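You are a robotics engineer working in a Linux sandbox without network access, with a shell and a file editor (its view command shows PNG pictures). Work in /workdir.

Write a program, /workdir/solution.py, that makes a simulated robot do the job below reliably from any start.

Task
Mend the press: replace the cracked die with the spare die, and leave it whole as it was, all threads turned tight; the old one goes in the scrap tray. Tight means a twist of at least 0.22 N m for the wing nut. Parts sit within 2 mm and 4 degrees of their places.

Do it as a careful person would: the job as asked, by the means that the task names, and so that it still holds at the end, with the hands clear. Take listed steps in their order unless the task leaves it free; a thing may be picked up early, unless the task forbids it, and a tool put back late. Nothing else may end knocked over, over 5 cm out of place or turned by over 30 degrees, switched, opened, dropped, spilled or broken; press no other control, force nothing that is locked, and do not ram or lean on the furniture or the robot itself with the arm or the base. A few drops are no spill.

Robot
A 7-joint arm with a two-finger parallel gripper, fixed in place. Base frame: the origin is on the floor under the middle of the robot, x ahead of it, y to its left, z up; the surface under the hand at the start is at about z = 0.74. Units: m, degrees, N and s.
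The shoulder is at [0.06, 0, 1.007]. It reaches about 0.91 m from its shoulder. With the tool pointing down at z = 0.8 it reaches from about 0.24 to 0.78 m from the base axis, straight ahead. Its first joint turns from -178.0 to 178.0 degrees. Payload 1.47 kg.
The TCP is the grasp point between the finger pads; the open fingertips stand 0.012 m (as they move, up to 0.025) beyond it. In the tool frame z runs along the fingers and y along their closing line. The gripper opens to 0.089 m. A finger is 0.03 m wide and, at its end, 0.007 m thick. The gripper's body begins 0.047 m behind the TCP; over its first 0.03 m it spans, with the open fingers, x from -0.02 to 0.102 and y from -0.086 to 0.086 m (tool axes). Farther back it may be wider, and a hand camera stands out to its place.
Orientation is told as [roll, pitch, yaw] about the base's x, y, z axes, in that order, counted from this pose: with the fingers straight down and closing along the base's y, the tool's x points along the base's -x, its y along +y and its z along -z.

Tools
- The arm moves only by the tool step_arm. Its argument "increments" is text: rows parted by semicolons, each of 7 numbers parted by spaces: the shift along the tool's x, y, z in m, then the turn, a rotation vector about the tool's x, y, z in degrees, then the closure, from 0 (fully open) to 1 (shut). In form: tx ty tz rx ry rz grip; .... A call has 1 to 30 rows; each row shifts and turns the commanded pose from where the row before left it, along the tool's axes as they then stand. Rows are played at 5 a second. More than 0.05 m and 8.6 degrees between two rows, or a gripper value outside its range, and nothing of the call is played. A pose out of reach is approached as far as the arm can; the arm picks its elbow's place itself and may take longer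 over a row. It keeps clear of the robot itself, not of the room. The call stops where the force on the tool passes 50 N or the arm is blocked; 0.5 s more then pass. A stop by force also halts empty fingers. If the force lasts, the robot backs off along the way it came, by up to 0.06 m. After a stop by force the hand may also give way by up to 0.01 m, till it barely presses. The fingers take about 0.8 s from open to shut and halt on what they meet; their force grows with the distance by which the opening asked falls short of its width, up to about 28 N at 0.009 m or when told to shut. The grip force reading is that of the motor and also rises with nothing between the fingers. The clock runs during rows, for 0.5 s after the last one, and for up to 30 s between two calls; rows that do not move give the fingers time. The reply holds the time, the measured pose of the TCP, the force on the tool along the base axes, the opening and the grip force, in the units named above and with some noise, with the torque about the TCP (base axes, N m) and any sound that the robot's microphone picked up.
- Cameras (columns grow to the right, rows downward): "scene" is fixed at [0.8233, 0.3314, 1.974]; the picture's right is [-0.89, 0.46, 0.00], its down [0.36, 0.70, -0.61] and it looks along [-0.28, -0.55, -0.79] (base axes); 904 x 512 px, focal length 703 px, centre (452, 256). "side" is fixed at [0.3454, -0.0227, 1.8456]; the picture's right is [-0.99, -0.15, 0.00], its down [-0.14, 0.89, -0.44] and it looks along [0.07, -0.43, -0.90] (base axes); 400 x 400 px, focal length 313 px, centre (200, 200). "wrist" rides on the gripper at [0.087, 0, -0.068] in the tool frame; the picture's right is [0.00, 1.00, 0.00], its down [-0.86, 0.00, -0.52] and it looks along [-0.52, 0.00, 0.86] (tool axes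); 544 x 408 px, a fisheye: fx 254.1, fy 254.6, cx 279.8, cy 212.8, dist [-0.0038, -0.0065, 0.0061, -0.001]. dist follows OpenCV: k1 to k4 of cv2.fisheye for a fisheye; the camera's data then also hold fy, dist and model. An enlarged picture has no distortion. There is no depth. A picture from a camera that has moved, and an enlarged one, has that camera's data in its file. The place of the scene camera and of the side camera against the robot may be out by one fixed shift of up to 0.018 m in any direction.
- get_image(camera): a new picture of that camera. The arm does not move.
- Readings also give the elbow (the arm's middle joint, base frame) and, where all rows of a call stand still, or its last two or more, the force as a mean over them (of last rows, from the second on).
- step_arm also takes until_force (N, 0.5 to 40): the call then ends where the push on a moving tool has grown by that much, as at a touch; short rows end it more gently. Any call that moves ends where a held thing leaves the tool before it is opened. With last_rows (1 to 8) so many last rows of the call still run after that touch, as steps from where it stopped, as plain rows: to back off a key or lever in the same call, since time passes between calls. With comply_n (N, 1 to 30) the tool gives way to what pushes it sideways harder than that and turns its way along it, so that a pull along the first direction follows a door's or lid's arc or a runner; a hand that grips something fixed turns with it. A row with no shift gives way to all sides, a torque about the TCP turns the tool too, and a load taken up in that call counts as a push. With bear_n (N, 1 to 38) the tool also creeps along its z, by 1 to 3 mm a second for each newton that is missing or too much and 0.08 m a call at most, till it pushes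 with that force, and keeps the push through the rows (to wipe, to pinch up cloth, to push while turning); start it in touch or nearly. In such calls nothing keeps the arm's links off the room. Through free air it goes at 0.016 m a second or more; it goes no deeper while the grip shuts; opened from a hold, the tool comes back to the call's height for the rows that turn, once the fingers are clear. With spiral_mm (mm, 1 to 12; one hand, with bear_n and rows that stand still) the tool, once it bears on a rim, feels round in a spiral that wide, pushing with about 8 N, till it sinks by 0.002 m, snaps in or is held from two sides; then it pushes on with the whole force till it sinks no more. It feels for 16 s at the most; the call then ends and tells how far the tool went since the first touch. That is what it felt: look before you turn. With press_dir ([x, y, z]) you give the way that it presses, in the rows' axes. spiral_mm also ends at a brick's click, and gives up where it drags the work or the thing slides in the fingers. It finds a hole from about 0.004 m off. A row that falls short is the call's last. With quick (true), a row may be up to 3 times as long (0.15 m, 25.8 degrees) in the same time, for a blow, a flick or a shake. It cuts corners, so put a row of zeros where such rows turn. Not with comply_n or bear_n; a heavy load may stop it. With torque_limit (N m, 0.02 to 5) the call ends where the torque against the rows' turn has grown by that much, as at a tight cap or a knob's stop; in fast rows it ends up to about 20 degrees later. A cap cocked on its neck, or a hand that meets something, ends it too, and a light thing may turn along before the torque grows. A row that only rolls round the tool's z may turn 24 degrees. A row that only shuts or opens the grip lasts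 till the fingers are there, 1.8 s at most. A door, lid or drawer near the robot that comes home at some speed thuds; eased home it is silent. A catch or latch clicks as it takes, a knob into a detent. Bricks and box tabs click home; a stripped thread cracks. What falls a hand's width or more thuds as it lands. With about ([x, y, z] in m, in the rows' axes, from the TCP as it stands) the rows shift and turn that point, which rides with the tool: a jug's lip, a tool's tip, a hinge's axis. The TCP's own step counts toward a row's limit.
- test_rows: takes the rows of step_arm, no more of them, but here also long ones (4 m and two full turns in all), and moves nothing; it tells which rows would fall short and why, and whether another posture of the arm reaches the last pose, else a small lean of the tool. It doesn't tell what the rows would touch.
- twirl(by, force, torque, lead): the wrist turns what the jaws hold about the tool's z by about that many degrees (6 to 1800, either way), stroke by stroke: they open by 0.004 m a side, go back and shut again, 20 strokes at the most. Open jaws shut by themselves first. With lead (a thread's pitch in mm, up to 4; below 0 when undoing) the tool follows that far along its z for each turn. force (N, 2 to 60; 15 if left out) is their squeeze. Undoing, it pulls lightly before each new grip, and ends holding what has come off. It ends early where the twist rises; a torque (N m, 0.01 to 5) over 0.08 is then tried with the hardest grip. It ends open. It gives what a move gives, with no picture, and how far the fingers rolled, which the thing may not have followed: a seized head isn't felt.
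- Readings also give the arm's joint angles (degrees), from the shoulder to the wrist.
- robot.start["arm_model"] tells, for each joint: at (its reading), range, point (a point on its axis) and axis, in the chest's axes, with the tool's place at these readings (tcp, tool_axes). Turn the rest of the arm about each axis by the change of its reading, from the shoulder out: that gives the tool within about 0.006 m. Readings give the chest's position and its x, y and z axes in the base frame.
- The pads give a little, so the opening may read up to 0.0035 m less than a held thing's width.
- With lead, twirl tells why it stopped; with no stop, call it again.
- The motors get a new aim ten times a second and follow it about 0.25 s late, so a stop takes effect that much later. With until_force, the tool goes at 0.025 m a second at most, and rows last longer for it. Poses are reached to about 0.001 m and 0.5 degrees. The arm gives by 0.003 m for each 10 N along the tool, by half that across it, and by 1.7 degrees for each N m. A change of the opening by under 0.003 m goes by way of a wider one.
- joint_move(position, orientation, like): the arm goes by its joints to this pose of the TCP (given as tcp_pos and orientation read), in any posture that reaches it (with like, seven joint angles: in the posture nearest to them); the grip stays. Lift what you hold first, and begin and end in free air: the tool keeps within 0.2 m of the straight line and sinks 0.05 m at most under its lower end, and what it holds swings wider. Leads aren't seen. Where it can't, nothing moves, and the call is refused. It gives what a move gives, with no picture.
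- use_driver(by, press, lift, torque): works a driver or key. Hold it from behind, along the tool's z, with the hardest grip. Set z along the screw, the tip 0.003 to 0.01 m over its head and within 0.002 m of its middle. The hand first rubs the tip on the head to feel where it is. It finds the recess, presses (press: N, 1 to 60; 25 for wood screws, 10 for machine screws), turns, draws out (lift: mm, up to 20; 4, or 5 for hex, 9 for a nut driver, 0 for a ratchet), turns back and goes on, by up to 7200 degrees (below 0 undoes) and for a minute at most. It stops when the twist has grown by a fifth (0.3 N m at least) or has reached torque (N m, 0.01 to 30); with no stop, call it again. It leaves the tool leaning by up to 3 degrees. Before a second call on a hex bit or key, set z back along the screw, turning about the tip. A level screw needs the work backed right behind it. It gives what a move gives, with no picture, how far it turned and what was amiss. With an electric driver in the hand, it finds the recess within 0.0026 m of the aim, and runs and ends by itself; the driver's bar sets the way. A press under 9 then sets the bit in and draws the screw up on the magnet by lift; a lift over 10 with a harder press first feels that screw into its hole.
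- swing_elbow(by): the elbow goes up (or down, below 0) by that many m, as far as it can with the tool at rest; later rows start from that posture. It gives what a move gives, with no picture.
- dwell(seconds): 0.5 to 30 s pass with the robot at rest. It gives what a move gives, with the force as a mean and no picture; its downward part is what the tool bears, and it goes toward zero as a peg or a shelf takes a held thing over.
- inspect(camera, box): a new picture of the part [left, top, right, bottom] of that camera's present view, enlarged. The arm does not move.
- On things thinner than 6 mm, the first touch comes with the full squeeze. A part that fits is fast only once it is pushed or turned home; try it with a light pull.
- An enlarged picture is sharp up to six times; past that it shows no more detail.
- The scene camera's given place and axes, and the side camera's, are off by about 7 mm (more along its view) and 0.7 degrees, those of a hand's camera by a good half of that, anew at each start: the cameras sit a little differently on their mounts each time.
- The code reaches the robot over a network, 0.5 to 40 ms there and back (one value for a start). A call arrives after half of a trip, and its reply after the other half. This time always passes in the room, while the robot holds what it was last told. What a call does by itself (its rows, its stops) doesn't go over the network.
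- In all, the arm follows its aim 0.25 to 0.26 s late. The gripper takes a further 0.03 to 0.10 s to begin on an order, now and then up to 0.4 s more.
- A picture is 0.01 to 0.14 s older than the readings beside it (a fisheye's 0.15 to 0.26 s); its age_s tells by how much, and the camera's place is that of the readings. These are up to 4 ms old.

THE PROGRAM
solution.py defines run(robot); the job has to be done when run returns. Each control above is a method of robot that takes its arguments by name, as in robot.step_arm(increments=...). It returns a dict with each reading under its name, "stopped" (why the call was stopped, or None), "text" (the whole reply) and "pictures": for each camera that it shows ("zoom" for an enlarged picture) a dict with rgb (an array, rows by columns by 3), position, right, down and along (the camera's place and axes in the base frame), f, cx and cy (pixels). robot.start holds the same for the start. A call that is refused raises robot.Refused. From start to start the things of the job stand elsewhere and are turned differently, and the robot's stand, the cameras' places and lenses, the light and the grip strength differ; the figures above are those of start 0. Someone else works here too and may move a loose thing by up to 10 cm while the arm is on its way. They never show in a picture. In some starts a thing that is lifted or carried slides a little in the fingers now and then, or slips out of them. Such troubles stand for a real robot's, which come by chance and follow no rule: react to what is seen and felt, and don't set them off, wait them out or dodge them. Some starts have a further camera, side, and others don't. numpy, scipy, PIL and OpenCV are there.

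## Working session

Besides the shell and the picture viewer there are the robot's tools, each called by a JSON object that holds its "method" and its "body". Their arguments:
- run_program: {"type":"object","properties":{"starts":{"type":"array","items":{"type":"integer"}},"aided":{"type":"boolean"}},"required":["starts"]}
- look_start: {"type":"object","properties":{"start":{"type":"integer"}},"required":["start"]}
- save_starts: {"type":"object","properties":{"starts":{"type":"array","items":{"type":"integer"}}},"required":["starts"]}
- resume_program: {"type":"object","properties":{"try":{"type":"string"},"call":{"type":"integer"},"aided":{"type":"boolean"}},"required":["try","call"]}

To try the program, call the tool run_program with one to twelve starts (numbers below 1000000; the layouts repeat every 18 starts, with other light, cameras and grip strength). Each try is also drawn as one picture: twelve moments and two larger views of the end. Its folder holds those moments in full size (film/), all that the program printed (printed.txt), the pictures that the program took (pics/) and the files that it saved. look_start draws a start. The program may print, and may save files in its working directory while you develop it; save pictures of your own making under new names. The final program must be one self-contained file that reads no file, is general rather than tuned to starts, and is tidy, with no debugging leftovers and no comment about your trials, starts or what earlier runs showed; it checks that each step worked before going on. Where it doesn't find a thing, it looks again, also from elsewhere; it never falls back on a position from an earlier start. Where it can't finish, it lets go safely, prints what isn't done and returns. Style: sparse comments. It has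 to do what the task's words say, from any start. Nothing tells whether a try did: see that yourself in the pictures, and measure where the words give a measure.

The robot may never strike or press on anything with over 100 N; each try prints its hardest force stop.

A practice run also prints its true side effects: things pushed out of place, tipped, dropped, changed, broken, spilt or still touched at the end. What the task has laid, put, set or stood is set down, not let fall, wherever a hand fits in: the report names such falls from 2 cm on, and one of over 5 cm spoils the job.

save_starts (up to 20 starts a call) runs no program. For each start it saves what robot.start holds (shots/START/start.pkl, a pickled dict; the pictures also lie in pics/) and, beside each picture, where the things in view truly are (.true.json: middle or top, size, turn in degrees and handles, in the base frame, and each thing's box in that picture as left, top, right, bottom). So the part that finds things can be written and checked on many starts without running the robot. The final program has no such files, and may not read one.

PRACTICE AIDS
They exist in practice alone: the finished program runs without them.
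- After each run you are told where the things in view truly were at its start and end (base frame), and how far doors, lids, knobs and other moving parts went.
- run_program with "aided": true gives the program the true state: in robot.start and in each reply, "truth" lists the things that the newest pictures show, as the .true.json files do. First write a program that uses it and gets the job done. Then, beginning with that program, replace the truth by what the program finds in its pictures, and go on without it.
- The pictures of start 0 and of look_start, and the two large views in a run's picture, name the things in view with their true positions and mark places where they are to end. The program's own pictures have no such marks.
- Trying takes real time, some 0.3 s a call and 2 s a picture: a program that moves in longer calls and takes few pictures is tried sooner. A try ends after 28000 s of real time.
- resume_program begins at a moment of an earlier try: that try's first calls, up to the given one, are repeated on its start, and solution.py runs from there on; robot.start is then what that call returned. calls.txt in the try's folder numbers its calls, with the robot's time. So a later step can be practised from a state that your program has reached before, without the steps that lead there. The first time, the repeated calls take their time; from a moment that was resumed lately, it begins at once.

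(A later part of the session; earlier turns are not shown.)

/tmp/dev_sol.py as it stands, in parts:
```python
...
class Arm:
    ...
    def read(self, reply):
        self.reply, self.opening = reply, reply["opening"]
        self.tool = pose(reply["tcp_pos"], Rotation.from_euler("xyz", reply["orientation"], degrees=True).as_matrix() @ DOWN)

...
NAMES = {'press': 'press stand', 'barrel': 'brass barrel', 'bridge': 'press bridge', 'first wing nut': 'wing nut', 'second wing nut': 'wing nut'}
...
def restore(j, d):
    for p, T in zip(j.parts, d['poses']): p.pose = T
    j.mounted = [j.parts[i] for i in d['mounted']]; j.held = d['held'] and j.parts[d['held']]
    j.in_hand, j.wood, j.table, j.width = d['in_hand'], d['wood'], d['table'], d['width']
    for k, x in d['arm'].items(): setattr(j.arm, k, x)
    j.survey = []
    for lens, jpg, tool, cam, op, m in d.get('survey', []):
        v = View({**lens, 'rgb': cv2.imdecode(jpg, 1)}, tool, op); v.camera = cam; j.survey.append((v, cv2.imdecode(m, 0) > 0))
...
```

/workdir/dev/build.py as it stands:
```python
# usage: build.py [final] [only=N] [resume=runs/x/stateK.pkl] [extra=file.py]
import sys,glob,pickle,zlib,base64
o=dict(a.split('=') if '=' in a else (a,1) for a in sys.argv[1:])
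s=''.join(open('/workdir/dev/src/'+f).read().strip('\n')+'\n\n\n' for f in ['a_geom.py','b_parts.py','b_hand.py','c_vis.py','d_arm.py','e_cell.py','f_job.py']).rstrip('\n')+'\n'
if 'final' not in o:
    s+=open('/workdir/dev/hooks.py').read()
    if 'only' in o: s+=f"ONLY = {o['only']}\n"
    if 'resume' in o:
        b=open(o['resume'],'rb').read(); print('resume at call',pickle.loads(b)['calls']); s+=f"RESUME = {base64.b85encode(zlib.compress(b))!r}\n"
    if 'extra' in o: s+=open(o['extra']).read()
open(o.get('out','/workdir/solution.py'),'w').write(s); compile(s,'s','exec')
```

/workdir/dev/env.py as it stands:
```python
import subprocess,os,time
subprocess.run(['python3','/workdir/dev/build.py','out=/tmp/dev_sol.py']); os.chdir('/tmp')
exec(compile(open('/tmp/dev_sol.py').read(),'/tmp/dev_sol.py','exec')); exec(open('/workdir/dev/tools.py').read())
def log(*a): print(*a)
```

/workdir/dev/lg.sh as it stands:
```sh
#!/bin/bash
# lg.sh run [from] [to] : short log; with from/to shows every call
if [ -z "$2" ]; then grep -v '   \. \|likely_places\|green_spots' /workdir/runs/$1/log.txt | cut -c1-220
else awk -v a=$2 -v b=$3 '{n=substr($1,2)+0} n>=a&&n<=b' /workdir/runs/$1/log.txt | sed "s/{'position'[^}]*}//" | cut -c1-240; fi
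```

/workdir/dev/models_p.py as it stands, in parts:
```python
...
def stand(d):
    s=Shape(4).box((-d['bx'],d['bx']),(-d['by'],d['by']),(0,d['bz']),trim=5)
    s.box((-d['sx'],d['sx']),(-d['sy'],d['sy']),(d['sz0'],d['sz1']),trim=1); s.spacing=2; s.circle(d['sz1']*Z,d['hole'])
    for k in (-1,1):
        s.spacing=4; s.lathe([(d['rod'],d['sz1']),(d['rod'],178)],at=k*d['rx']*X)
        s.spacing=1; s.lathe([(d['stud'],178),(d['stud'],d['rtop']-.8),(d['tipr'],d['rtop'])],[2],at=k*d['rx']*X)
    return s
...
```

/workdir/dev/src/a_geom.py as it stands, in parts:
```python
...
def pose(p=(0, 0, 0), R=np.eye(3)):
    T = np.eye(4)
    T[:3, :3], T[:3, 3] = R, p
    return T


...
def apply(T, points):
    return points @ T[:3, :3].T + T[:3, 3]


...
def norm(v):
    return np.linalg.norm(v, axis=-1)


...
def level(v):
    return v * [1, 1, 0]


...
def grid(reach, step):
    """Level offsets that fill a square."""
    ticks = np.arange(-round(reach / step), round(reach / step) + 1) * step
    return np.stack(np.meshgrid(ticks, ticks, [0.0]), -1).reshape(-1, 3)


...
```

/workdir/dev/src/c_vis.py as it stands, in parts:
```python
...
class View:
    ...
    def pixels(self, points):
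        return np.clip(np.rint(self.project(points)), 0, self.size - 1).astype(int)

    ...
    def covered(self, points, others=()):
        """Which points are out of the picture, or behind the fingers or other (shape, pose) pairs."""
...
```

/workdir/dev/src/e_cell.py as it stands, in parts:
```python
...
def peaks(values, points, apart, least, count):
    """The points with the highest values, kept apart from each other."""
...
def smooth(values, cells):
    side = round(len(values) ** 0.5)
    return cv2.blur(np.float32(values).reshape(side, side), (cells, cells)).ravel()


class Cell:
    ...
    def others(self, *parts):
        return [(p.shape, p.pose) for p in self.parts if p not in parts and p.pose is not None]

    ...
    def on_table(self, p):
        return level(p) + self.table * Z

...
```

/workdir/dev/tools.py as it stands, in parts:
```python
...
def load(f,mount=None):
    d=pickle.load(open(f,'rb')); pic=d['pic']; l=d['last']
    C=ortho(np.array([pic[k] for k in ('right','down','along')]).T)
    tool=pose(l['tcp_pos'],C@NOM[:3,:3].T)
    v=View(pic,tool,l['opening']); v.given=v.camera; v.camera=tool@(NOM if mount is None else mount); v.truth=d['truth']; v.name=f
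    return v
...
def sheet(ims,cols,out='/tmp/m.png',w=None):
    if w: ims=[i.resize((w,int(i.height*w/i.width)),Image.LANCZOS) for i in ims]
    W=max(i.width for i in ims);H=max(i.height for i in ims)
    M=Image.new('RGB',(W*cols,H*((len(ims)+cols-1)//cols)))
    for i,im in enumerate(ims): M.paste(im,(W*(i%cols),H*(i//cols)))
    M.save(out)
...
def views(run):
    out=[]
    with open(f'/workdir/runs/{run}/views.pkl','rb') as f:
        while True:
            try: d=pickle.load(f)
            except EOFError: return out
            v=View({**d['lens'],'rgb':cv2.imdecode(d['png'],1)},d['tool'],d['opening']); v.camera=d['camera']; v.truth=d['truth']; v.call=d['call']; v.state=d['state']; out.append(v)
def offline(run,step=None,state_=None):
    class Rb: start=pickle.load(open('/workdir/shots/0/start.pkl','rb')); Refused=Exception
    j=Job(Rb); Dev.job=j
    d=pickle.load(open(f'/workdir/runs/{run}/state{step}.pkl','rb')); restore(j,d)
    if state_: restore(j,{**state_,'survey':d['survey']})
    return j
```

```bash
cd /workdir/dev; cat tools.py; ls ../runs | tail -20; ./lg.sh 022_start18 | tail -90
```

```text
import pickle, json, glob, os
from PIL import Image, ImageDraw
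NOMR=np.array([[0,1,0],[-0.8556,0,-0.5178],[-0.5178,0,0.8556]]).T
NOM=pose([0.0866,0,-0.0674],NOMR)
def ortho(R):
    u,_,v=np.linalg.svd(R); return u@v
NOM[:3,:3]=ortho(NOMR)
def load(f,mount=None):
    d=pickle.load(open(f,'rb')); pic=d['pic']; l=d['last']
    C=ortho(np.array([pic[k] for k in ('right','down','along')]).T)
    tool=pose(l['tcp_pos'],C@NOM[:3,:3].T)
    v=View(pic,tool,l['opening']); v.given=v.camera; v.camera=tool@(NOM if mount is None else mount); v.truth=d['truth']; v.name=f
    return v
def tr(v,name): return [t for t in v.truth if t['name']==name]
def overlay(v,items,k=2,others=(),reach=None,crop=None):
    im=Image.fromarray(v.rgb).resize((v.rgb.shape[1]*k,v.rgb.shape[0]*k),Image.BICUBIC); dr=ImageDraw.Draw(im)
    for shape,T in items:
        P,t=v.edges(shape,T,others)
        if not len(P): continue
        px,n=v.trace(P,t,T); off,cl=v.match(px,n,2)
        for p,o,c in zip((px+0.5)*k-0.5,off,cl):
            col=(0,255,255) if c>0.3 and abs(o)<1 else (255,0,255) if c>0.3 else (0,0,255)
            dr.ellipse([p[0]-1,p[1]-1,p[0]+1,p[1]+1],fill=col)
    return im.crop([c*k for c in crop]) if crop else im
def sheet(ims,cols,out='/tmp/m.png',w=None):
    if w: ims=[i.resize((w,int(i.height*w/i.width)),Image.LANCZOS) for i in ims]
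    W=max(i.width for i in ims);H=max(i.height for i in ims)
    M=Image.new('RGB',(W*cols,H*((len(ims)+cols-1)//cols)))
    for i,im in enumerate(ims): M.paste(im,(W*(i%cols),H*(i//cols)))
    M.save(out)
np.set_printoptions(precision=2,suppress=True,linewidth=160)
def views(run):
    out=[]
    with open(f'/workdir/runs/{run}/views.pkl','rb') as f:
        while True:
            try: d=pickle.load(f)
            except EOFError: return out
            v=View({**d['lens'],'rgb':cv2.imdecode(d['png'],1)},d['tool'],d['opening']); v.camera=d['camera']; v.truth=d['truth']; v.call=d['call']; v.state=d['state']; out.append(v)
def offline(run,step=None,state_=None):
    class Rb: start=pickle.load(open('/workdir/shots/0/start.pkl','rb')); Refused=Exception
    j=Job(Rb); Dev.job=j
    d=pickle.load(open(f'/workdir/runs/{run}/state{step}.pkl','rb')); restore(j,d)
    if state_: restore(j,{**state_,'survey':d['survey']})
    return j
016_start13
017_start18
017_start21
017_start23
017_start25
017_start28
017_start30
018_start18
018_start25
018_start30
018_start32
019_start18
019_start25
019_start32
020_start13
021_start25
022_start18
022_start25
022_start32
022_start41
[167 300] choose barrel (-82, 0, None) (0.6s) []
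[172 305] sight barrel True [ 332.5  -481.24  861.03] yaw 45.1 tilt 0.1 | err [ 0.5  -0.24 -0.97] yaw -179.9 truetilt 0 (0.1s) [0.84]
[174 309] settle [-0.22  0.47  0.16] [0.2  0.02 0.03] (0.0s) []
[176 312] choose barrel (-82, 0, (array([ 0.34, -0.26,  0.74]), 90)) (0.4s) []
[180 318] sight_held barrel [ 341.67 -261.14  828.69] yaw 89.9 tilt 0.1 | err [ 0.67 -0.14 -1.31] yaw 179.9 truetilt 0 inhand [ 0.18  0.18 88.61] [  0.05  -0.24 -57.3 ] (0.1s) [0.79]
[185 324] sight barrel True [ 342.97 -260.25  782.49] yaw 89.8 tilt 0.1 | err [-0.03  0.75 -1.51] yaw 179.8 truetilt 0 (0.1s) [0.78]
[185 324] ===== 5 scrap cracked die
[185 324] choose cracked die (-97, 0, None) (0.4s) []
[190 330] sight cracked die True [ 331.96 -480.42  813.61] yaw 45.1 tilt 0.1 | err [-0.04  0.58 -1.39] yaw 0.1 truetilt 0 (0.1s) [0.79]
[194 335] settle [ 0.13 -0.01  0.1 ] [ 0.16 -0.03 -0.01] (0.0s) []
[196 338] choose cracked die (-97, 0, (array([ 0.17, -0.63,  0.75]), 60)) (0.2s) []
[200 343] sight_held cracked die [ 175.2  -632.26  797.86] yaw 60.1 tilt 0.6 | err [ 0.2  -0.26 -1.14] yaw 0.1 truetilt 1 inhand [-0.25 -0.09 27.14] [ -0.68  -0.08 -57.3 ] (0.0s) [0.8]
[205 349] sight cracked die True [ 174.54 -632.31  754.3 ] yaw 60.2 tilt 0.0 | err [ 0.54  0.69 -0.7 ] yaw 0.2 truetilt 0 (0.1s) [0.73]
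[205 349] ===== 6 put_on spare die
[205 349] choose spare die (-45, 0, (array([ 0.33, -0.48,  0.81]), -15)) (1.0s) []
[210 356] sight spare die True [ 519.74 -540.84  749.48] yaw 37.5 tilt 0.1 | err [ 0.74 -0.84 -1.52] yaw 0.5 truetilt 0 (0.4s) [0.58 0.58 0.45 0.45 0.58 0.58]
[215 362] settle [-0.52 -0.48  0.03] [-0.09  0.2   0.02] (0.0s) []
[221 371] sight_held spare die [ 333.76 -479.33  840.59] yaw -15.2 tilt 1.2 | err [ 0.76  0.67 -1.41] yaw -0.2 truetilt 0 inhand [-1.29 -0.35 26.81] [  1.15   0.15 -57.29] (0.4s) [0.6  0.6  0.6  0.59 0.59 0.58]
[221 371] sight press True [ 332.3  -481.6   834.25] yaw 45.0 tilt 0.0 | err [ 0.3  -0.6  -1.75] yaw 0.0 truetilt 0 (0.3s) [0.62 0.62 0.62 0.62 0.15 0.21]
[222 373]       SLID spare die [ 0.88  0.68 -1.71] [0.332, -0.482, 0.844] 1
[223 374]       SLID spare die [ 0.46  0.2  -2.12] [0.332, -0.482, 0.826] 1
[223 374] settle [-0.13 -0.09  0.12] [ 0.23 -0.18 -0.23] (0.0s) []
[224 375]       SLID spare die [ 0.78  0.36 -1.91] [0.332, -0.482, 0.822] 1
[226 376] sight_held spare die [ 332.2  -484.39  823.45] yaw -15.3 tilt 1.2 | err [ 0.2  -1.39  0.45] yaw -0.3 truetilt 1 inhand [ 0.77 -0.41 24.97] [ -0.1   0.3 -57.3] (0.4s) [0.65 0.65 0.65 0.64 0.64 0.65]
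[226 376] sight press True [ 332.61 -481.52  834.25] yaw 45.0 tilt 0.0 | err [ 0.61 -0.52 -1.75] yaw 0.0 truetilt 0 (0.0s) [0.71]
[227 377]       SLID spare die [-1.84  0.95 -0.26] [0.332, -0.48, 0.823] 0
[231 382] settle [-0.23  0.06 -0.05] [ 0.26 -0.33  0.04] (0.0s) []
[238 388] settle [ 0.33 -0.54  0.2 ] [-0.06  0.31 -0.36] (0.0s) []
[243 393]       SLID spare die [-2.01  0.03 -0.17] [0.333, -0.48, 0.824] 0
[245 396] settle [-0.12 -0.27  1.1 ] [-0.1   0.02  0.04] (0.0s) []
[249 400] settle [ 0.21 -0.13  0.1 ] [-0.1   0.02  0.04] (0.0s) []
[252 403]       SLID spare die [-1.94  0.53 -0.37] [0.332, -0.48, 0.824] 0
[256 406] settle [-0.03 -0.2   0.5 ] [-0.1   0.02  0.04] (0.0s) []
[260 411] sight spare die True [ 331.98 -480.74  814.28] yaw -14.7 tilt 0.1 | err [-0.02 -0.74 -0.72] yaw 0.3 truetilt 0 (0.1s) [0.82]
[260 411] ===== 7 put_on barrel
[260 411] choose barrel (-38, 0, (array([ 0.33, -0.48,  0.82]), 45)) (1.9s) []
[265 418] sight barrel False [ 342.97 -260.25  782.49] yaw 89.8 tilt 0.1 | err [-46.03 -34.25  -1.51] yaw -179.2 truetilt 0 (0.2s) [0.01 0.05]
[268 420] find barrel [ 407.61 -212.09  782.76] yaw -0.0 tilt 0.0 | err [ 0.61 -0.09 -1.24] yaw 93.0 truetilt 0 (0.8s) [0.81]
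[268 420] choose barrel (-45, 0, (array([ 0.33, -0.48,  0.82]), 45)) (1.8s) []
[272 426] sight barrel True [ 406.8  -212.53  782.72] yaw 1.1 tilt 0.1 | err [-0.2  -0.53 -1.28] yaw 94.1 truetilt 0 (0.1s) [0.8]
[275 431] settle [ 0.37 -0.08  1.07] [ 0.02 -0.06 -0.02] (0.0s) []
[281 439] sight_held barrel [ 331.76 -479.49  890.23] yaw 45.0 tilt 0.1 | err [-0.24 -0.49 -0.77] yaw 94.0 truetilt 0 inhand [-0.49 -0.01 89.17] [  0.05  -0.08 -57.3 ] (0.0s) [0.78]
[281 439] sight press True [ 331.53 -479.97  834.25] yaw 45.1 tilt 0.0 | err [-0.47  1.03 -1.75] yaw 0.1 truetilt 0 (0.1s) [0.75]
[286 444] settle [ 0.36 -0.69  0.18] [-0.08  0.05 -0.21] (0.0s) []
[290 449] sight barrel True [ 331.69 -480.26  860.7 ] yaw 46.1 tilt 0.1 | err [ 0.69 -0.26 -1.3 ] yaw 95.1 truetilt 0 (0.1s) [0.85]
[290 449] ===== 8 put_on bridge
[290 449] choose bridge (-30, 0, (array([ 0.33, -0.48,  0.9 ]), 45)) (0.0s) []
[295 455] sight bridge True [ 513.22 -300.53  786.84] yaw 59.9 tilt 0.1 | err [ 0.22  0.47 -1.16] yaw -0.1 truetilt 0 (0.1s) [0.77]
[298 459] settle [0.14 0.03 0.04] [ 0.07 -0.01  0.12] (0.0s) []
[304 466] sight_held bridge [ 331.25 -481.73  981.99] yaw 44.9 tilt 0.3 | err [ 0.25  0.27 -1.01] yaw -0.1 truetilt 0 inhand [ 0.1   0.19 85.24] [ -0.34  -0.29 -57.3 ] (0.1s) [0.76]
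[304 466] sight press True [ 332.48 -480.56  834.25] yaw 45.2 tilt 0.0 | err [ 0.48  0.44 -1.75] yaw 0.2 truetilt 0 (0.1s) [0.79]
[309 471] settle [ 0.41  0.72 -0.09] [-0.23  0.04 -0.41] (0.0s) []
[313 477] sight bridge True [ 332.35 -480.28  935.05] yaw 45.1 tilt 0.2 | err [ 0.35 -0.28 -0.95] yaw 0.1 truetilt 0 (0.1s) [0.77]
[313 477] ===== 9 put_on first wing nut
[313 477] choose first wing nut (-60, 0, (array([ 0.29, -0.52,  0.92]), 45)) (0.2s) []
[317 482] sight first wing nut True [ 213.04 -370.67  749.91] yaw 120.4 tilt 0.2 | err [ 1.04  0.33 -1.09] yaw 0.4 truetilt 0 (0.4s) [0.64 0.64 0.4  0.64 0.36 0.64]
[320 486] settle [ 0.08 -0.38 -0.36] [-0.05  0.1  -0.01] (0.0s) []
[326 495] sight_held first wing nut [ 290.84 -524.91  961.02] yaw 45.3 tilt 0.5 | err [-0.16  0.09 -0.98] yaw 0.3 truetilt 0 inhand [-0.88 -0.19 38.63] [  0.7    0.03 -57.3 ] (0.0s) [0.81]
[326 495] sight press True [ 332.35 -479.98  834.25] yaw 45.2 tilt 0.0 | err [ 0.35  1.02 -1.75] yaw 0.2 truetilt 0 (0.4s) [0.67 0.67 0.36 0.21 0.26 0.26]
[329 498] settle [ 0.15 -0.19 -0.29] [-0.16  0.12  0.18] (0.0s) []
[336 506] sight first wing nut True [ 289.5  -523.25  935.06] yaw -36.7 tilt 0.8 | err [-0.5  -0.25 -0.94] yaw 0.3 truetilt 0 (0.1s) [0.74]
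[336 506] choose first wing nut (-37, 1, None) (0.0s) []
[341 513] sight first wing nut True [ 289.87 -523.54  935.04] yaw -36.7 tilt 0.7 | err [-0.13 -0.54 -0.96] yaw 0.3 truetilt 0 (0.1s) [0.7]
[344 517] settle [-0.21 -0.23  0.31] [-0.07  0.05 -0.02] (0.0s) []
[361 556]       SLID first wing nut [ 0.61  0.45 -1.87] [0.29, -0.523, 0.932] 0
[382 599] sight first wing nut True [ 289.71 -523.66  928.47] yaw -90.7 tilt 0.6 | err [-0.29 -0.66 -0.53] yaw 0.3 truetilt 0 (0.4s) [0.7 0.7 0.7 0.4 0.7 0.4]
[382 599] ===== 10 put_on second wing nut
[382 599] choose second wing nut (-59, 0, (array([ 0.37, -0.44,  0.92]), 45)) (0.2s) []
[387 605] sight second wing nut True [ 272.99 -311.61  750.41] yaw 120.5 tilt 0.2 | err [-0.01 -0.61 -0.59] yaw 0.5 truetilt 0 (0.4s) [0.64 0.64 0.37 0.39 0.64 0.64]
[392 611] settle [0.42 0.28 0.04] [-0.07 -0.06 -0.26] (0.0s) []
[398 619] sight_held second wing nut [ 372.92 -439.74  961.25] yaw 45.5 tilt 0.6 | err [-0.08  0.26 -0.75] yaw 0.5 truetilt 0 inhand [ 0.27 -0.1  39.2 ] [  0.61  -0.04 -57.3 ] (0.0s) [0.67]
[398 619] sight press True [ 332.01 -480.68  834.25] yaw 45.0 tilt 0.0 | err [ 0.01  0.32 -1.75] yaw 0.0 truetilt 0 (0.4s) [0.62 0.7  0.23 0.23 0.18 0.2 ]
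[403 624] settle [-0.01  0.45  0.15] [ 0.03 -0.4  -0.08] (0.0s) []
[406 627] sight_held second wing nut [ 377.13 -437.06  942.39] yaw 44.9 tilt 0.5 | err [ 0.13 -0.06 -0.61] yaw 0.9 truetilt 0 inhand [ 0.06 -0.1  39.26] [  0.81  -0.12 -57.29] (0.3s) [0.58 0.56 0.   0.53 0.56 0.53]
[406 627] sight press True [ 332.18 -480.9   834.25] yaw 45.0 tilt 0.0 | err [ 0.18  0.1  -1.75] yaw 0.0 truetilt 0 (0.0s) [0.7]
[411 631] settle [-0.31  0.3   0.24] [0.24 0.08 0.39] (0.0s) []
[423 655]       SLID second wing nut [ 2.31  0.14 -1.62] [0.374, -0.438, 0.935] 0
[424 656]       SLID second wing nut [ 1.79 -0.11 -1.52] [0.374, -0.438, 0.935] 0
[425 658]       SLID second wing nut [ 2.14  0.04 -1.62] [0.374, -0.438, 0.935] 0
[432 673] Traceback (most recent call last):
  File "solution.py", line 1274, in run
    step(*parts)
    ~~~~^^^^^^^^
  File "solution.py", line 1156, in put_on
    self.start_thread()
    ~~~~~~~~~~~~~~~~~^^
  File "solution.py", line 1096, in start_thread
    raise Trouble(f"the {self.held.name} does not take the thread")
<run_path>.Trouble: the second wing nut does not take the thread
```

View /workdir/start0/pics/000_scene.png

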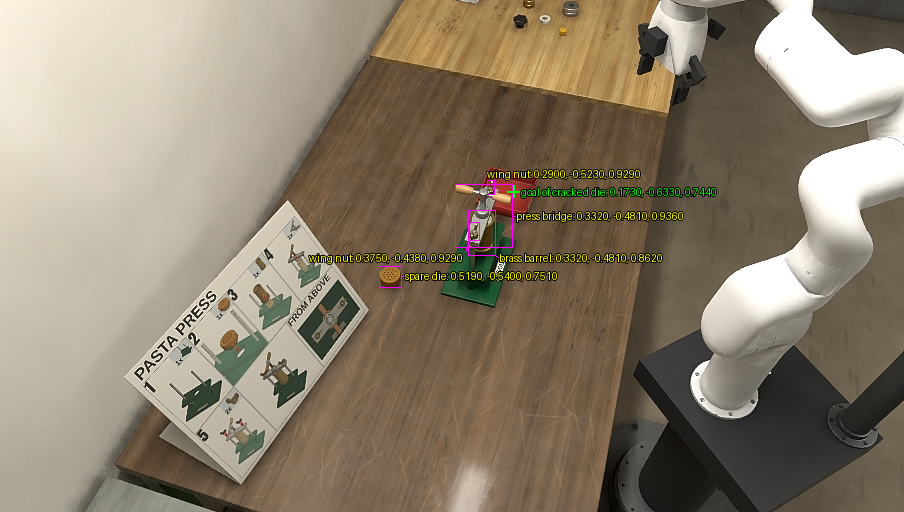

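```bash
cd /workdir/dev; ./lg.sh 022_start32 | tail -22 | cut -c1-200; ./lg.sh 022_start41 | grep -B2 -A3 'False\|find' | tail -24 | cut -c1-200; ./lg.sh 022_start18 40 75 | cut -c1-170 | tail -22
```

```text
[1049 1384]       SLID first wing nut [-3.26  0.    2.59] [0.396, -0.487, 0.928] 1
[1050 1384]       SLID first wing nut [-3.26  0.    2.59] [0.396, -0.487, 0.928] 1
[1051 1385]       SLID first wing nut [-3.35 -0.01  2.59] [0.396, -0.487, 0.928] 1
[1052 1386]       SLID first wing nut [-3.35 -0.01  2.59] [0.396, -0.487, 0.928] 1
[1053 1387]       SLID first wing nut [-3.35 -0.01  2.59] [0.396, -0.487, 0.928] 1
[1054 1388]       SLID first wing nut [-3.35 -0.01  2.59] [0.396, -0.487, 0.928] 1
[1055 1389]       SLID first wing nut [-3.45  0.04  2.59] [0.396, -0.487, 0.928] 1
[1056 1390]       SLID first wing nut [-3.45  0.04  2.59] [0.396, -0.487, 0.928] 1
[1057 1391]       SLID first wing nut [-3.45  0.04  2.59] [0.396, -0.487, 0.928] 1
[1058 1392]       SLID first wing nut [-3.45  0.04  2.59] [0.396, -0.487, 0.928] 1
[1059 1393]       SLID first wing nut [-3.47 -0.09  2.59] [0.396, -0.487, 0.928] 1
[1060 1394]       SLID first wing nut [-3.47 -0.1   2.59] [0.396, -0.487, 0.928] 1
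[1061 1395]       SLID first wing nut [-3.47 -0.1   2.59] [0.396, -0.487, 0.928] 1
[1062 1396]       SLID first wing nut [-3.47 -0.1   2.59] [0.396, -0.487, 0.928] 1
[1063 1397]       SLID first wing nut [-3.59 -0.18  2.59] [0.396, -0.487, 0.928] 1
[1064 1398]       SLID first wing nut [-3.59 -0.18  2.59] [0.396, -0.487, 0.928] 1
[1065 1399]       SLID first wing nut [-3.59 -0.18  2.59] [0.396, -0.487, 0.928] 1
[1066 1400]       SLID first wing nut [-3.59 -0.18  2.59] [0.396, -0.487, 0.928] 1
[1068 1403] ===== 14 tighten second wing nut
[1068 1403] choose second wing nut (-75, 0, None) (0.0s) []
[1073 1408] sight second wing nut True [ 480.6  -401.76  929.71] yaw 107.4 tilt 2.4 | err [-0.4  -0.76 -0.29] yaw 0.4 truetilt 0 (0.3s) [0.68 0.68 0.68 0.68 0.39 0.39]
[1075 1411] settle [ 0.01 -0.14 -0.95] [0.25 0.17 0.14] (0.0s) []
[15 18] calibrate True [ 473.68 -410.08  836.24] yaw 45.2 tilt 0.0 | err [-0.32 -0.08  0.24] yaw 0.2 truetilt 0 mount [2.26 0.25 2.7 ] [0.17 0.09 0.08] (1.3s) [0.68 0.77]
[20 29] feel_height 0.73895 [ 473.68 -410.08  834.45] yaw 45.2 tilt 0.0 | err [-0.32 -0.08 -1.55] yaw 0.2 truetilt 0 (0.0s) []
[25 37] find scrap tray [ 314.91 -562.28  753.48] yaw 45.2 tilt 0.0 | err [-0.09 -0.28 -1.52] yaw 0.2 truetilt 0 (6.4s) [0.63 0.47 0.45 0.44 0.42]
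[29 48] find spare die [ 692.19 -288.34  749.92] yaw 48.3 tilt 0.0 | err [ 0.19 -0.34 -1.08] yaw 0.3 truetilt 0 (8.0s) [0.88 0.73 0.88 0.73 0.47]
[29 48] ===== 1 take_off first wing nut
[29 48] choose first wing nut (-135, 0, None) (0.0s) []
[33 54] sight first wing nut True [ 430.87 -452.73  927.86] yaw 45.2 tilt 0.0 | err [-0.13  0.27 -1.14] yaw 0.2 truetilt 0 (0.1s) [0.81]
--
[276 453] ===== 9 put_on first wing nut
[276 453] choose first wing nut (-60, 0, (array([ 0.43, -0.45,  0.92]), 45)) (0.2s) []
[280 458] sight first wing nut False [ 354.49 -300.71  751.18] yaw 120.1 tilt 0.2 | err [ 61.49 -45.71   0.18] yaw 4.1 truetilt 0 (0.4s) [0.01 0.07 0.13 0.05 0.04 0.01]
[291 470] find first wing nut [ 413.15 -239.87  749.8 ] yaw 120.3 tilt 0.0 | err [-0.85  0.13 -1.2 ] yaw 0.3 truetilt 0 (5.2s) [0.27 0.17 0.14 0.17 0.16 0.36 0.39 0.27]
[291 470] choose first wing nut None (0.2s) []
[291 470] choose first wing nut None (0.2s) []
[291 470] Traceback (most recent call last):
[54 98]    . step_ 14  [0.29, -0.5239, 0.9598] [-0.1, -0.2, 84.5] F [0.4, 0.7, -0.6] M [0.0, -0.04, 0.01] op 0.0222 j 3.6 29.9  
[55 99]    . step_ 1  [0.2898, -0.5239, 0.9599] [-0.1, -0.2, 84.5] F [-0.35, 0.28, 0.0] M [0.01, 0.02, 0.04] op 0.0038 j 3.6 29.9  
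[56 101]    . step_ 8  [0.2897, -0.5229, 0.9603] [0.0, -0.1, -95.5] F [2.7, 2.4, 0.5] M [-0.09, 0.0, -0.02] op 0.0038 j 29.8 -143.2  
[57 105]    . step_ 14  [0.2895, -0.5248, 0.9608] [-0.2, -0.1, 84.4] F [-0.3, 0.5, -0.2] M [0.01, 0.03, 0.0] op 0.0221 j 4.3 30.1  
[58 106]    . step_ 1  [0.2895, -0.5239, 0.9608] [-0.2, -0.1, 84.3] F [0.04, -0.3, 0.22] M [-0.01, -0.01, -0.01] op 0.0041 j 4.3 30.2  
[59 108]    . step_ 9  [0.2898, -0.5228, 0.9613] [0.1, 0.0, -95.2] F [2.7, -1.0, 2.7] M [0.0, -0.04, -0.02] op 0.0041 j 29.1 -143.7  
[60 112]    . step_ 14  [0.2887, -0.524, 0.9609] [-0.2, -0.1, 84.8] F [0.0, 0.9, -1.2] M [0.03, -0.01, 0.01] op 0.0218 j 6.1 30.1  
[61 113]    . step_ 1  [0.2895, -0.5239, 0.9619] [-0.3, -0.1, 84.8] F [1.44, -0.83, -0.23] M [-0.01, -0.03, -0.04] op 0.0039 j 6.2 30.1  
[62 116]    . step_ 9  [0.2898, -0.5229, 0.962] [0.1, 0.0, -95.0] F [2.4, 1.2, 1.2] M [0.0, -0.01, -0.06] op 0.0039 j 29.8 -143.8  
[63 117]    . step_ 4  [0.2898, -0.5229, 0.9621] [0.1, 0.0, -95.0] F [2.57, -1.46, -4.29] M [-0.1, -0.01, 0.03] op 0.0039 j 29.7 -143.9  
[64 118]    . step_ 1  [0.2898, -0.5229, 0.9621] [0.0, 0.0, -95.0] F [0.1, 3.9, 2.3] M [0.05, -0.03, -0.02] op 0.0039 j 29.7 -143.8  
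[65 122]    . step_ 14  [0.2902, -0.5243, 0.9614] [-0.1, -0.1, 84.8] F [-0.1, -0.1, 0.1] M [0.01, 0.03, -0.03] op 0.0219 j 3.5 29.6  
[66 123]    . step_ 1  [0.2898, -0.5243, 0.9613] [0.0, -0.1, 84.8] F [-0.52, 0.0, -0.06] M [0.04, 0.02, -0.01] op 0.0038 j 3.5 29.7  
[67 125]    . step_ 8  [0.2898, -0.5222, 0.9621] [0.0, 0.0, -95.5] F [1.8, 3.6, 0.6] M [-0.02, -0.04, 0.01] op 0.0038 j 28.7 -143.5  
[68 126]    . step_ 4  [0.2898, -0.5222, 0.9621] [0.0, 0.0, -95.4] F [3.17, -0.62, -5.64] M [-0.1, -0.05, -0.03] op 0.0038 j 28.7 -143.6  
[69 127]    . step_ 1  [0.2898, -0.5222, 0.9621] [0.0, 0.0, -95.4] F [2.0, 1.2, 0.4] M [0.02, -0.01, 0.0] op 0.0038 j 28.7 -143.6  
[70 130]    . step_ 14  [0.2913, -0.5234, 0.9626] [-0.2, 0.0, 84.5] F [0.2, 0.1, 1.1] M [0.0, 0.03, -0.01] op 0.0222 j 6.1 30.6  
[71 132]    . step_ 1  [0.2895, -0.5232, 0.9624] [-0.1, -0.1, 84.5] F [-1.88, 0.87, 0.32] M [0.0, 0.02, 0.0] op 0.0038 j 6.1 30.6  
[72 134]    . step_ 9  [0.2896, -0.5232, 0.963] [0.2, -0.1, -94.9] F [1.0, -0.8, 1.0] M [0.04, -0.02, 0.01] op 0.0038 j 31.2 -143.6  
[73 135]    . step_ 4  [0.2896, -0.5233, 0.963] [0.1, 0.0, -95.0] F [2.6, -3.17, -5.1] M [-0.14, -0.07, 0.0] op 0.0038 j 31.1 -143.4  
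[74 136]    . step_ 1  [0.2897, -0.5232, 0.963] [0.1, -0.1, -95.1] F [0.6, -0.4, 0.2] M [0.05, 0.01, 0.03] op 0.0038 j 31.0 -143.4  
[75 140]    . step_ 14  [0.2888, -0.5245, 0.9625] [-0.2, 0.0, 85.0] F [-0.7, 0.7, 0.4] M [-0.04, 0.02, -0.01] op 0.0221 j 4.8 29.5  
```

```bash
cd /workdir/dev; cat > /tmp/a.py <<'E'
exec(open('/workdir/dev/env.py').read())
ims=[]
for run in ['022_start32','022_start41','022_start18','022_start25']:
    vs=[v for v in views(run) if v.lens.get('model')=='fisheye']
    print(run,[v.call for v in vs])
    for v in [v for v in vs if v.call>100][:2]: ims.append(Image.fromarray(v.rgb))
sheet(ims,3)
E
python3 /tmp/a.py
```

```text
022_start32 [3, 6, 10, 14, 24, 28, 363, 369, 375, 381, 392]
022_start41 [3, 6, 10, 14, 24, 28, 284, 290]
022_start18 [3, 6, 10, 14, 24, 28, 267]
022_start25 [3, 6, 10, 14, 24, 28, 219]
```

View /tmp/m.png

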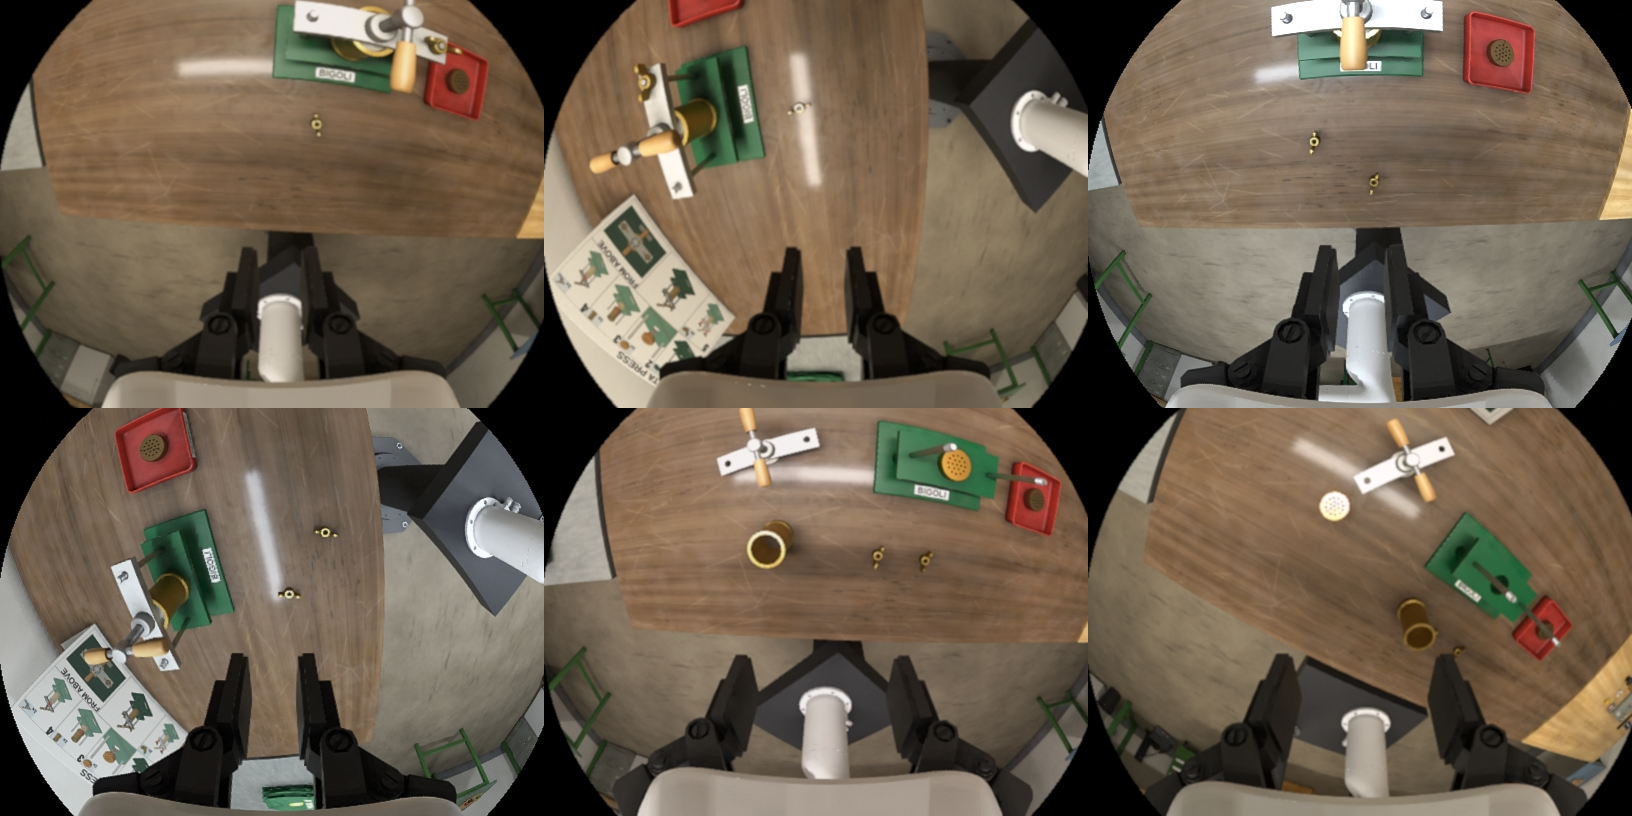

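```bash
cd /workdir/dev; cat > /tmp/a.py <<'E'
exec(open('/workdir/dev/env.py').read())
def outline_mask(view, things):
    mask=np.zeros(view.rgb.shape[:2],np.uint8)
    for shape,T in things:
        cv2.fillConvexPoly(mask, cv2.convexHull(np.int32(view.pixels(apply(T, shape.skin)))), 1)
    return mask
def likely(self, part, view, around, reach):
    points = self.on_table(around) + (part.foot + part.middle[2]) * Z + grid(reach, 0.004)
    known = cv2.dilate(outline_mask(view, self.others(part)), np.ones((5,5))) > 0
    sharp = cv2.dilate(norm(np.dstack(view.slopes)), np.ones((5,5))) > SH
    bare = self.bare(view.tint)
    u, v = view.pixels(points).T
    seen = ~view.covered(points)
    odd, room = (~bare & sharp & ~known)[v, u] & seen, (bare | known)[v, u] & seen
    cells = int(part.radius / 0.007) * 2 + 1
    inner = smooth(odd, cells)
    w = inner * np.maximum(1 - 9/8*(smooth(odd, 3*cells) - inner/9)*2, 0) * smooth(room, 3*cells)
    ps=peaks(w, points, 0.04, 0.02, 8)
    return [(float(w[norm(points-p).argmin()]),p) for p in ps]
for SH in (1.0,):
  for run in ['022_start32','022_start41','022_start18','022_start25']:
    j=offline(run,1)
    for v in views(run):
        if v.lens.get('model')!='fisheye': continue
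        if v.call>15: restore(j,{**v.state})
        else: restore(j,pickle.load(open(f'/workdir/runs/{run}/state1.pkl','rb'))); v.camera=v.tool@j.arm.mount
        for p in j.parts[2:]:
            if p in j.mounted or p is j.cracked: continue
            ts=[t for t in v.truth if t['name']==NAMES.get(p.name,p.name) and t['centre'][2]<0.8]
            if not ts or (p.pose is not None and p in j.nuts and any(n.pose is None for n in j.nuts)): continue
            r=likely(j,p,v,j.stand.pose[:3,3],0.45)
            d=[min(norm(level(q-np.array(t['centre']))) for t in ts) for _,q in r]
            print(run[-2:],v.call,p.name,'cov',[bool(v.covered(np.array([t['centre']]))[0]) for t in ts],' '.join(f"{s:.2f}"+(f"*({x*1000:.0f})" if x<0.04 else '') for (s,_),x in zip(r,d)))
E
python3 /tmp/a.py
```

```text
32 3 spare die cov [False] 0.77 0.34*(19) 0.33 0.30*(23) 0.20 0.19 0.18 0.18
32 6 spare die cov [False] 0.25 0.20 0.19*(27) 0.17*(17) 0.16 0.15 0.13 0.12
32 10 spare die cov [False] 0.67 0.33 0.22 0.22*(15) 0.18 0.17 0.16 0.13*(27)
32 14 spare die cov [False] 0.36*(25) 0.26 0.16 0.15 0.15 0.10 0.09 0.09
32 24 spare die cov [False] 0.29 0.29 0.20 0.18 0.17 0.17 0.16 0.14
32 28 spare die cov [False] 0.60 0.34 0.31 0.25*(25) 0.23*(16) 0.17*(34) 0.15 0.08
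32 363 second wing nut cov [False] 0.62*(2) 0.22 0.16 0.10 0.03 0.03 0.03
32 369 second wing nut cov [False] 0.33*(2) 0.16 0.15 0.14 0.13 0.10 0.09 0.08
32 375 second wing nut cov [False] 0.66*(3) 0.17 0.16 0.14 0.13 0.11 0.11 0.09
32 381 second wing nut cov [False] 0.61 0.49*(9) 0.22 0.16 0.13 0.13 0.12*(32) 0.11
32 392 second wing nut cov [False] 0.36*(3) 0.17 0.13 0.10 0.07 0.06 0.04 0.04
41 3 spare die cov [False] 0.71 0.25*(12) 0.25*(30) 0.21 0.18 0.17 0.16 0.16
41 6 spare die cov [False] 0.31*(17) 0.20*(26) 0.19 0.17 0.14 0.13 0.12*(30) 0.11
41 10 spare die cov [False] 0.66 0.29*(18) 0.29 0.27 0.23*(34) 0.19 0.17 0.16
41 14 spare die cov [False] 0.24 0.20*(23) 0.19 0.19 0.15 0.14 0.13 0.08
41 24 spare die cov [False] 0.36*(17) 0.36 0.27 0.21 0.19 0.19 0.19 0.16
41 28 spare die cov [False] 0.71 0.21*(24) 0.21 0.20 0.17*(17) 0.14 0.13 0.13
41 284 first wing nut cov [False, False] 0.65*(4) 0.17 0.16 0.14 0.06 0.05 0.03*(38) 0.03
41 290 first wing nut cov [False, False] 0.61*(5) 0.42 0.35 0.20 0.15 0.14 0.14 0.14
18 3 spare die cov [False] 0.65 0.28*(16) 0.25 0.23 0.18 0.17 0.15 0.15*(32)
18 6 spare die cov [False] 0.26*(23) 0.24 0.23*(29) 0.20 0.16 0.15 0.15 0.14*(31)
18 10 spare die cov [False] 0.66 0.27 0.25*(10) 0.23*(34) 0.22 0.20 0.19*(33) 0.15
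18 14 spare die cov [False] 0.27 0.27 0.26 0.19 0.18 0.15 0.12 0.12
18 24 spare die cov [False] 0.35*(12) 0.35 0.26*(38) 0.23 0.22 0.22 0.20 0.19
18 28 spare die cov [False] 0.63 0.19*(27) 0.19 0.18*(16) 0.13*(31) 0.11 0.09 0.06
18 267 barrel cov [False] 0.58*(15) 0.26*(26) 0.22 0.22 0.20 0.13 0.12 0.11
18 267 bridge cov [False] 0.27 0.27*(16) 0.21*(26) 0.20 0.17 0.17 0.16 0.15
18 267 first wing nut cov [False, False] 0.69*(5) 0.25 0.23 0.19 0.18 0.18 0.16 0.10
18 267 second wing nut cov [False, False] 0.69*(3) 0.25 0.23 0.19 0.18 0.18 0.16 0.10
25 3 spare die cov [False] 0.37*(12) 0.20 0.19*(31) 0.17 0.16 0.16 0.15 0.14
25 6 spare die cov [False] 0.21*(9) 0.20 0.19 0.16 0.16 0.15 0.15 0.14
25 10 spare die cov [False] 0.26*(22) 0.24*(22) 0.21*(29) 0.19 0.18 0.16 0.15 0.14
25 14 spare die cov [False] 0.18 0.17 0.16 0.15 0.15 0.13 0.13 0.08
25 24 spare die cov [False] 0.28 0.27 0.22 0.18 0.18 0.17 0.16 0.16
25 28 spare die cov [False] 0.37 0.29 0.25*(15) 0.21*(30) 0.19 0.19*(29) 0.10 0.06
25 219 spare die cov [False] 0.37 0.29*(16) 0.28 0.15*(26) 0.15 0.14 0.13*(33) 0.11
25 219 barrel cov [False] 0.37*(14) 0.32*(26) 0.24 0.22 0.17 0.16 0.14 0.14*(38)
25 219 bridge cov [False] 0.29*(16) 0.27*(26) 0.19 0.18*(39) 0.18 0.17 0.16*(34) 0.15
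25 219 first wing nut cov [False, False] 0.37 0.29 0.28 0.15 0.15 0.14 0.13 0.11
25 219 second wing nut cov [False, False] 0.48*(10) 0.37 0.29 0.28 0.15 0.15 0.14 0.13
```

```bash
cd /workdir/dev; cat > /tmp/a.py <<'E'
exec(open('/workdir/dev/env.py').read())
ims=[]
for run,calls in [('022_start32',(3,28)),('022_start41',(28,)),('022_start25',(14,28,219))]:
    j=offline(run,1)
    for v in views(run):
        if v.call in calls and v.lens.get('model')=='fisheye':
            sharp = cv2.dilate(norm(np.dstack(v.slopes)), np.ones((5,5))) > 1
            m=np.dstack([~j.bare(v.tint),sharp,sharp*0]).astype(np.uint8)*255
            ims+=[Image.fromarray(v.rgb),Image.fromarray(m)]
sheet(ims,4,w=480)
E
python3 /tmp/a.py
```

```text
(no output)
```

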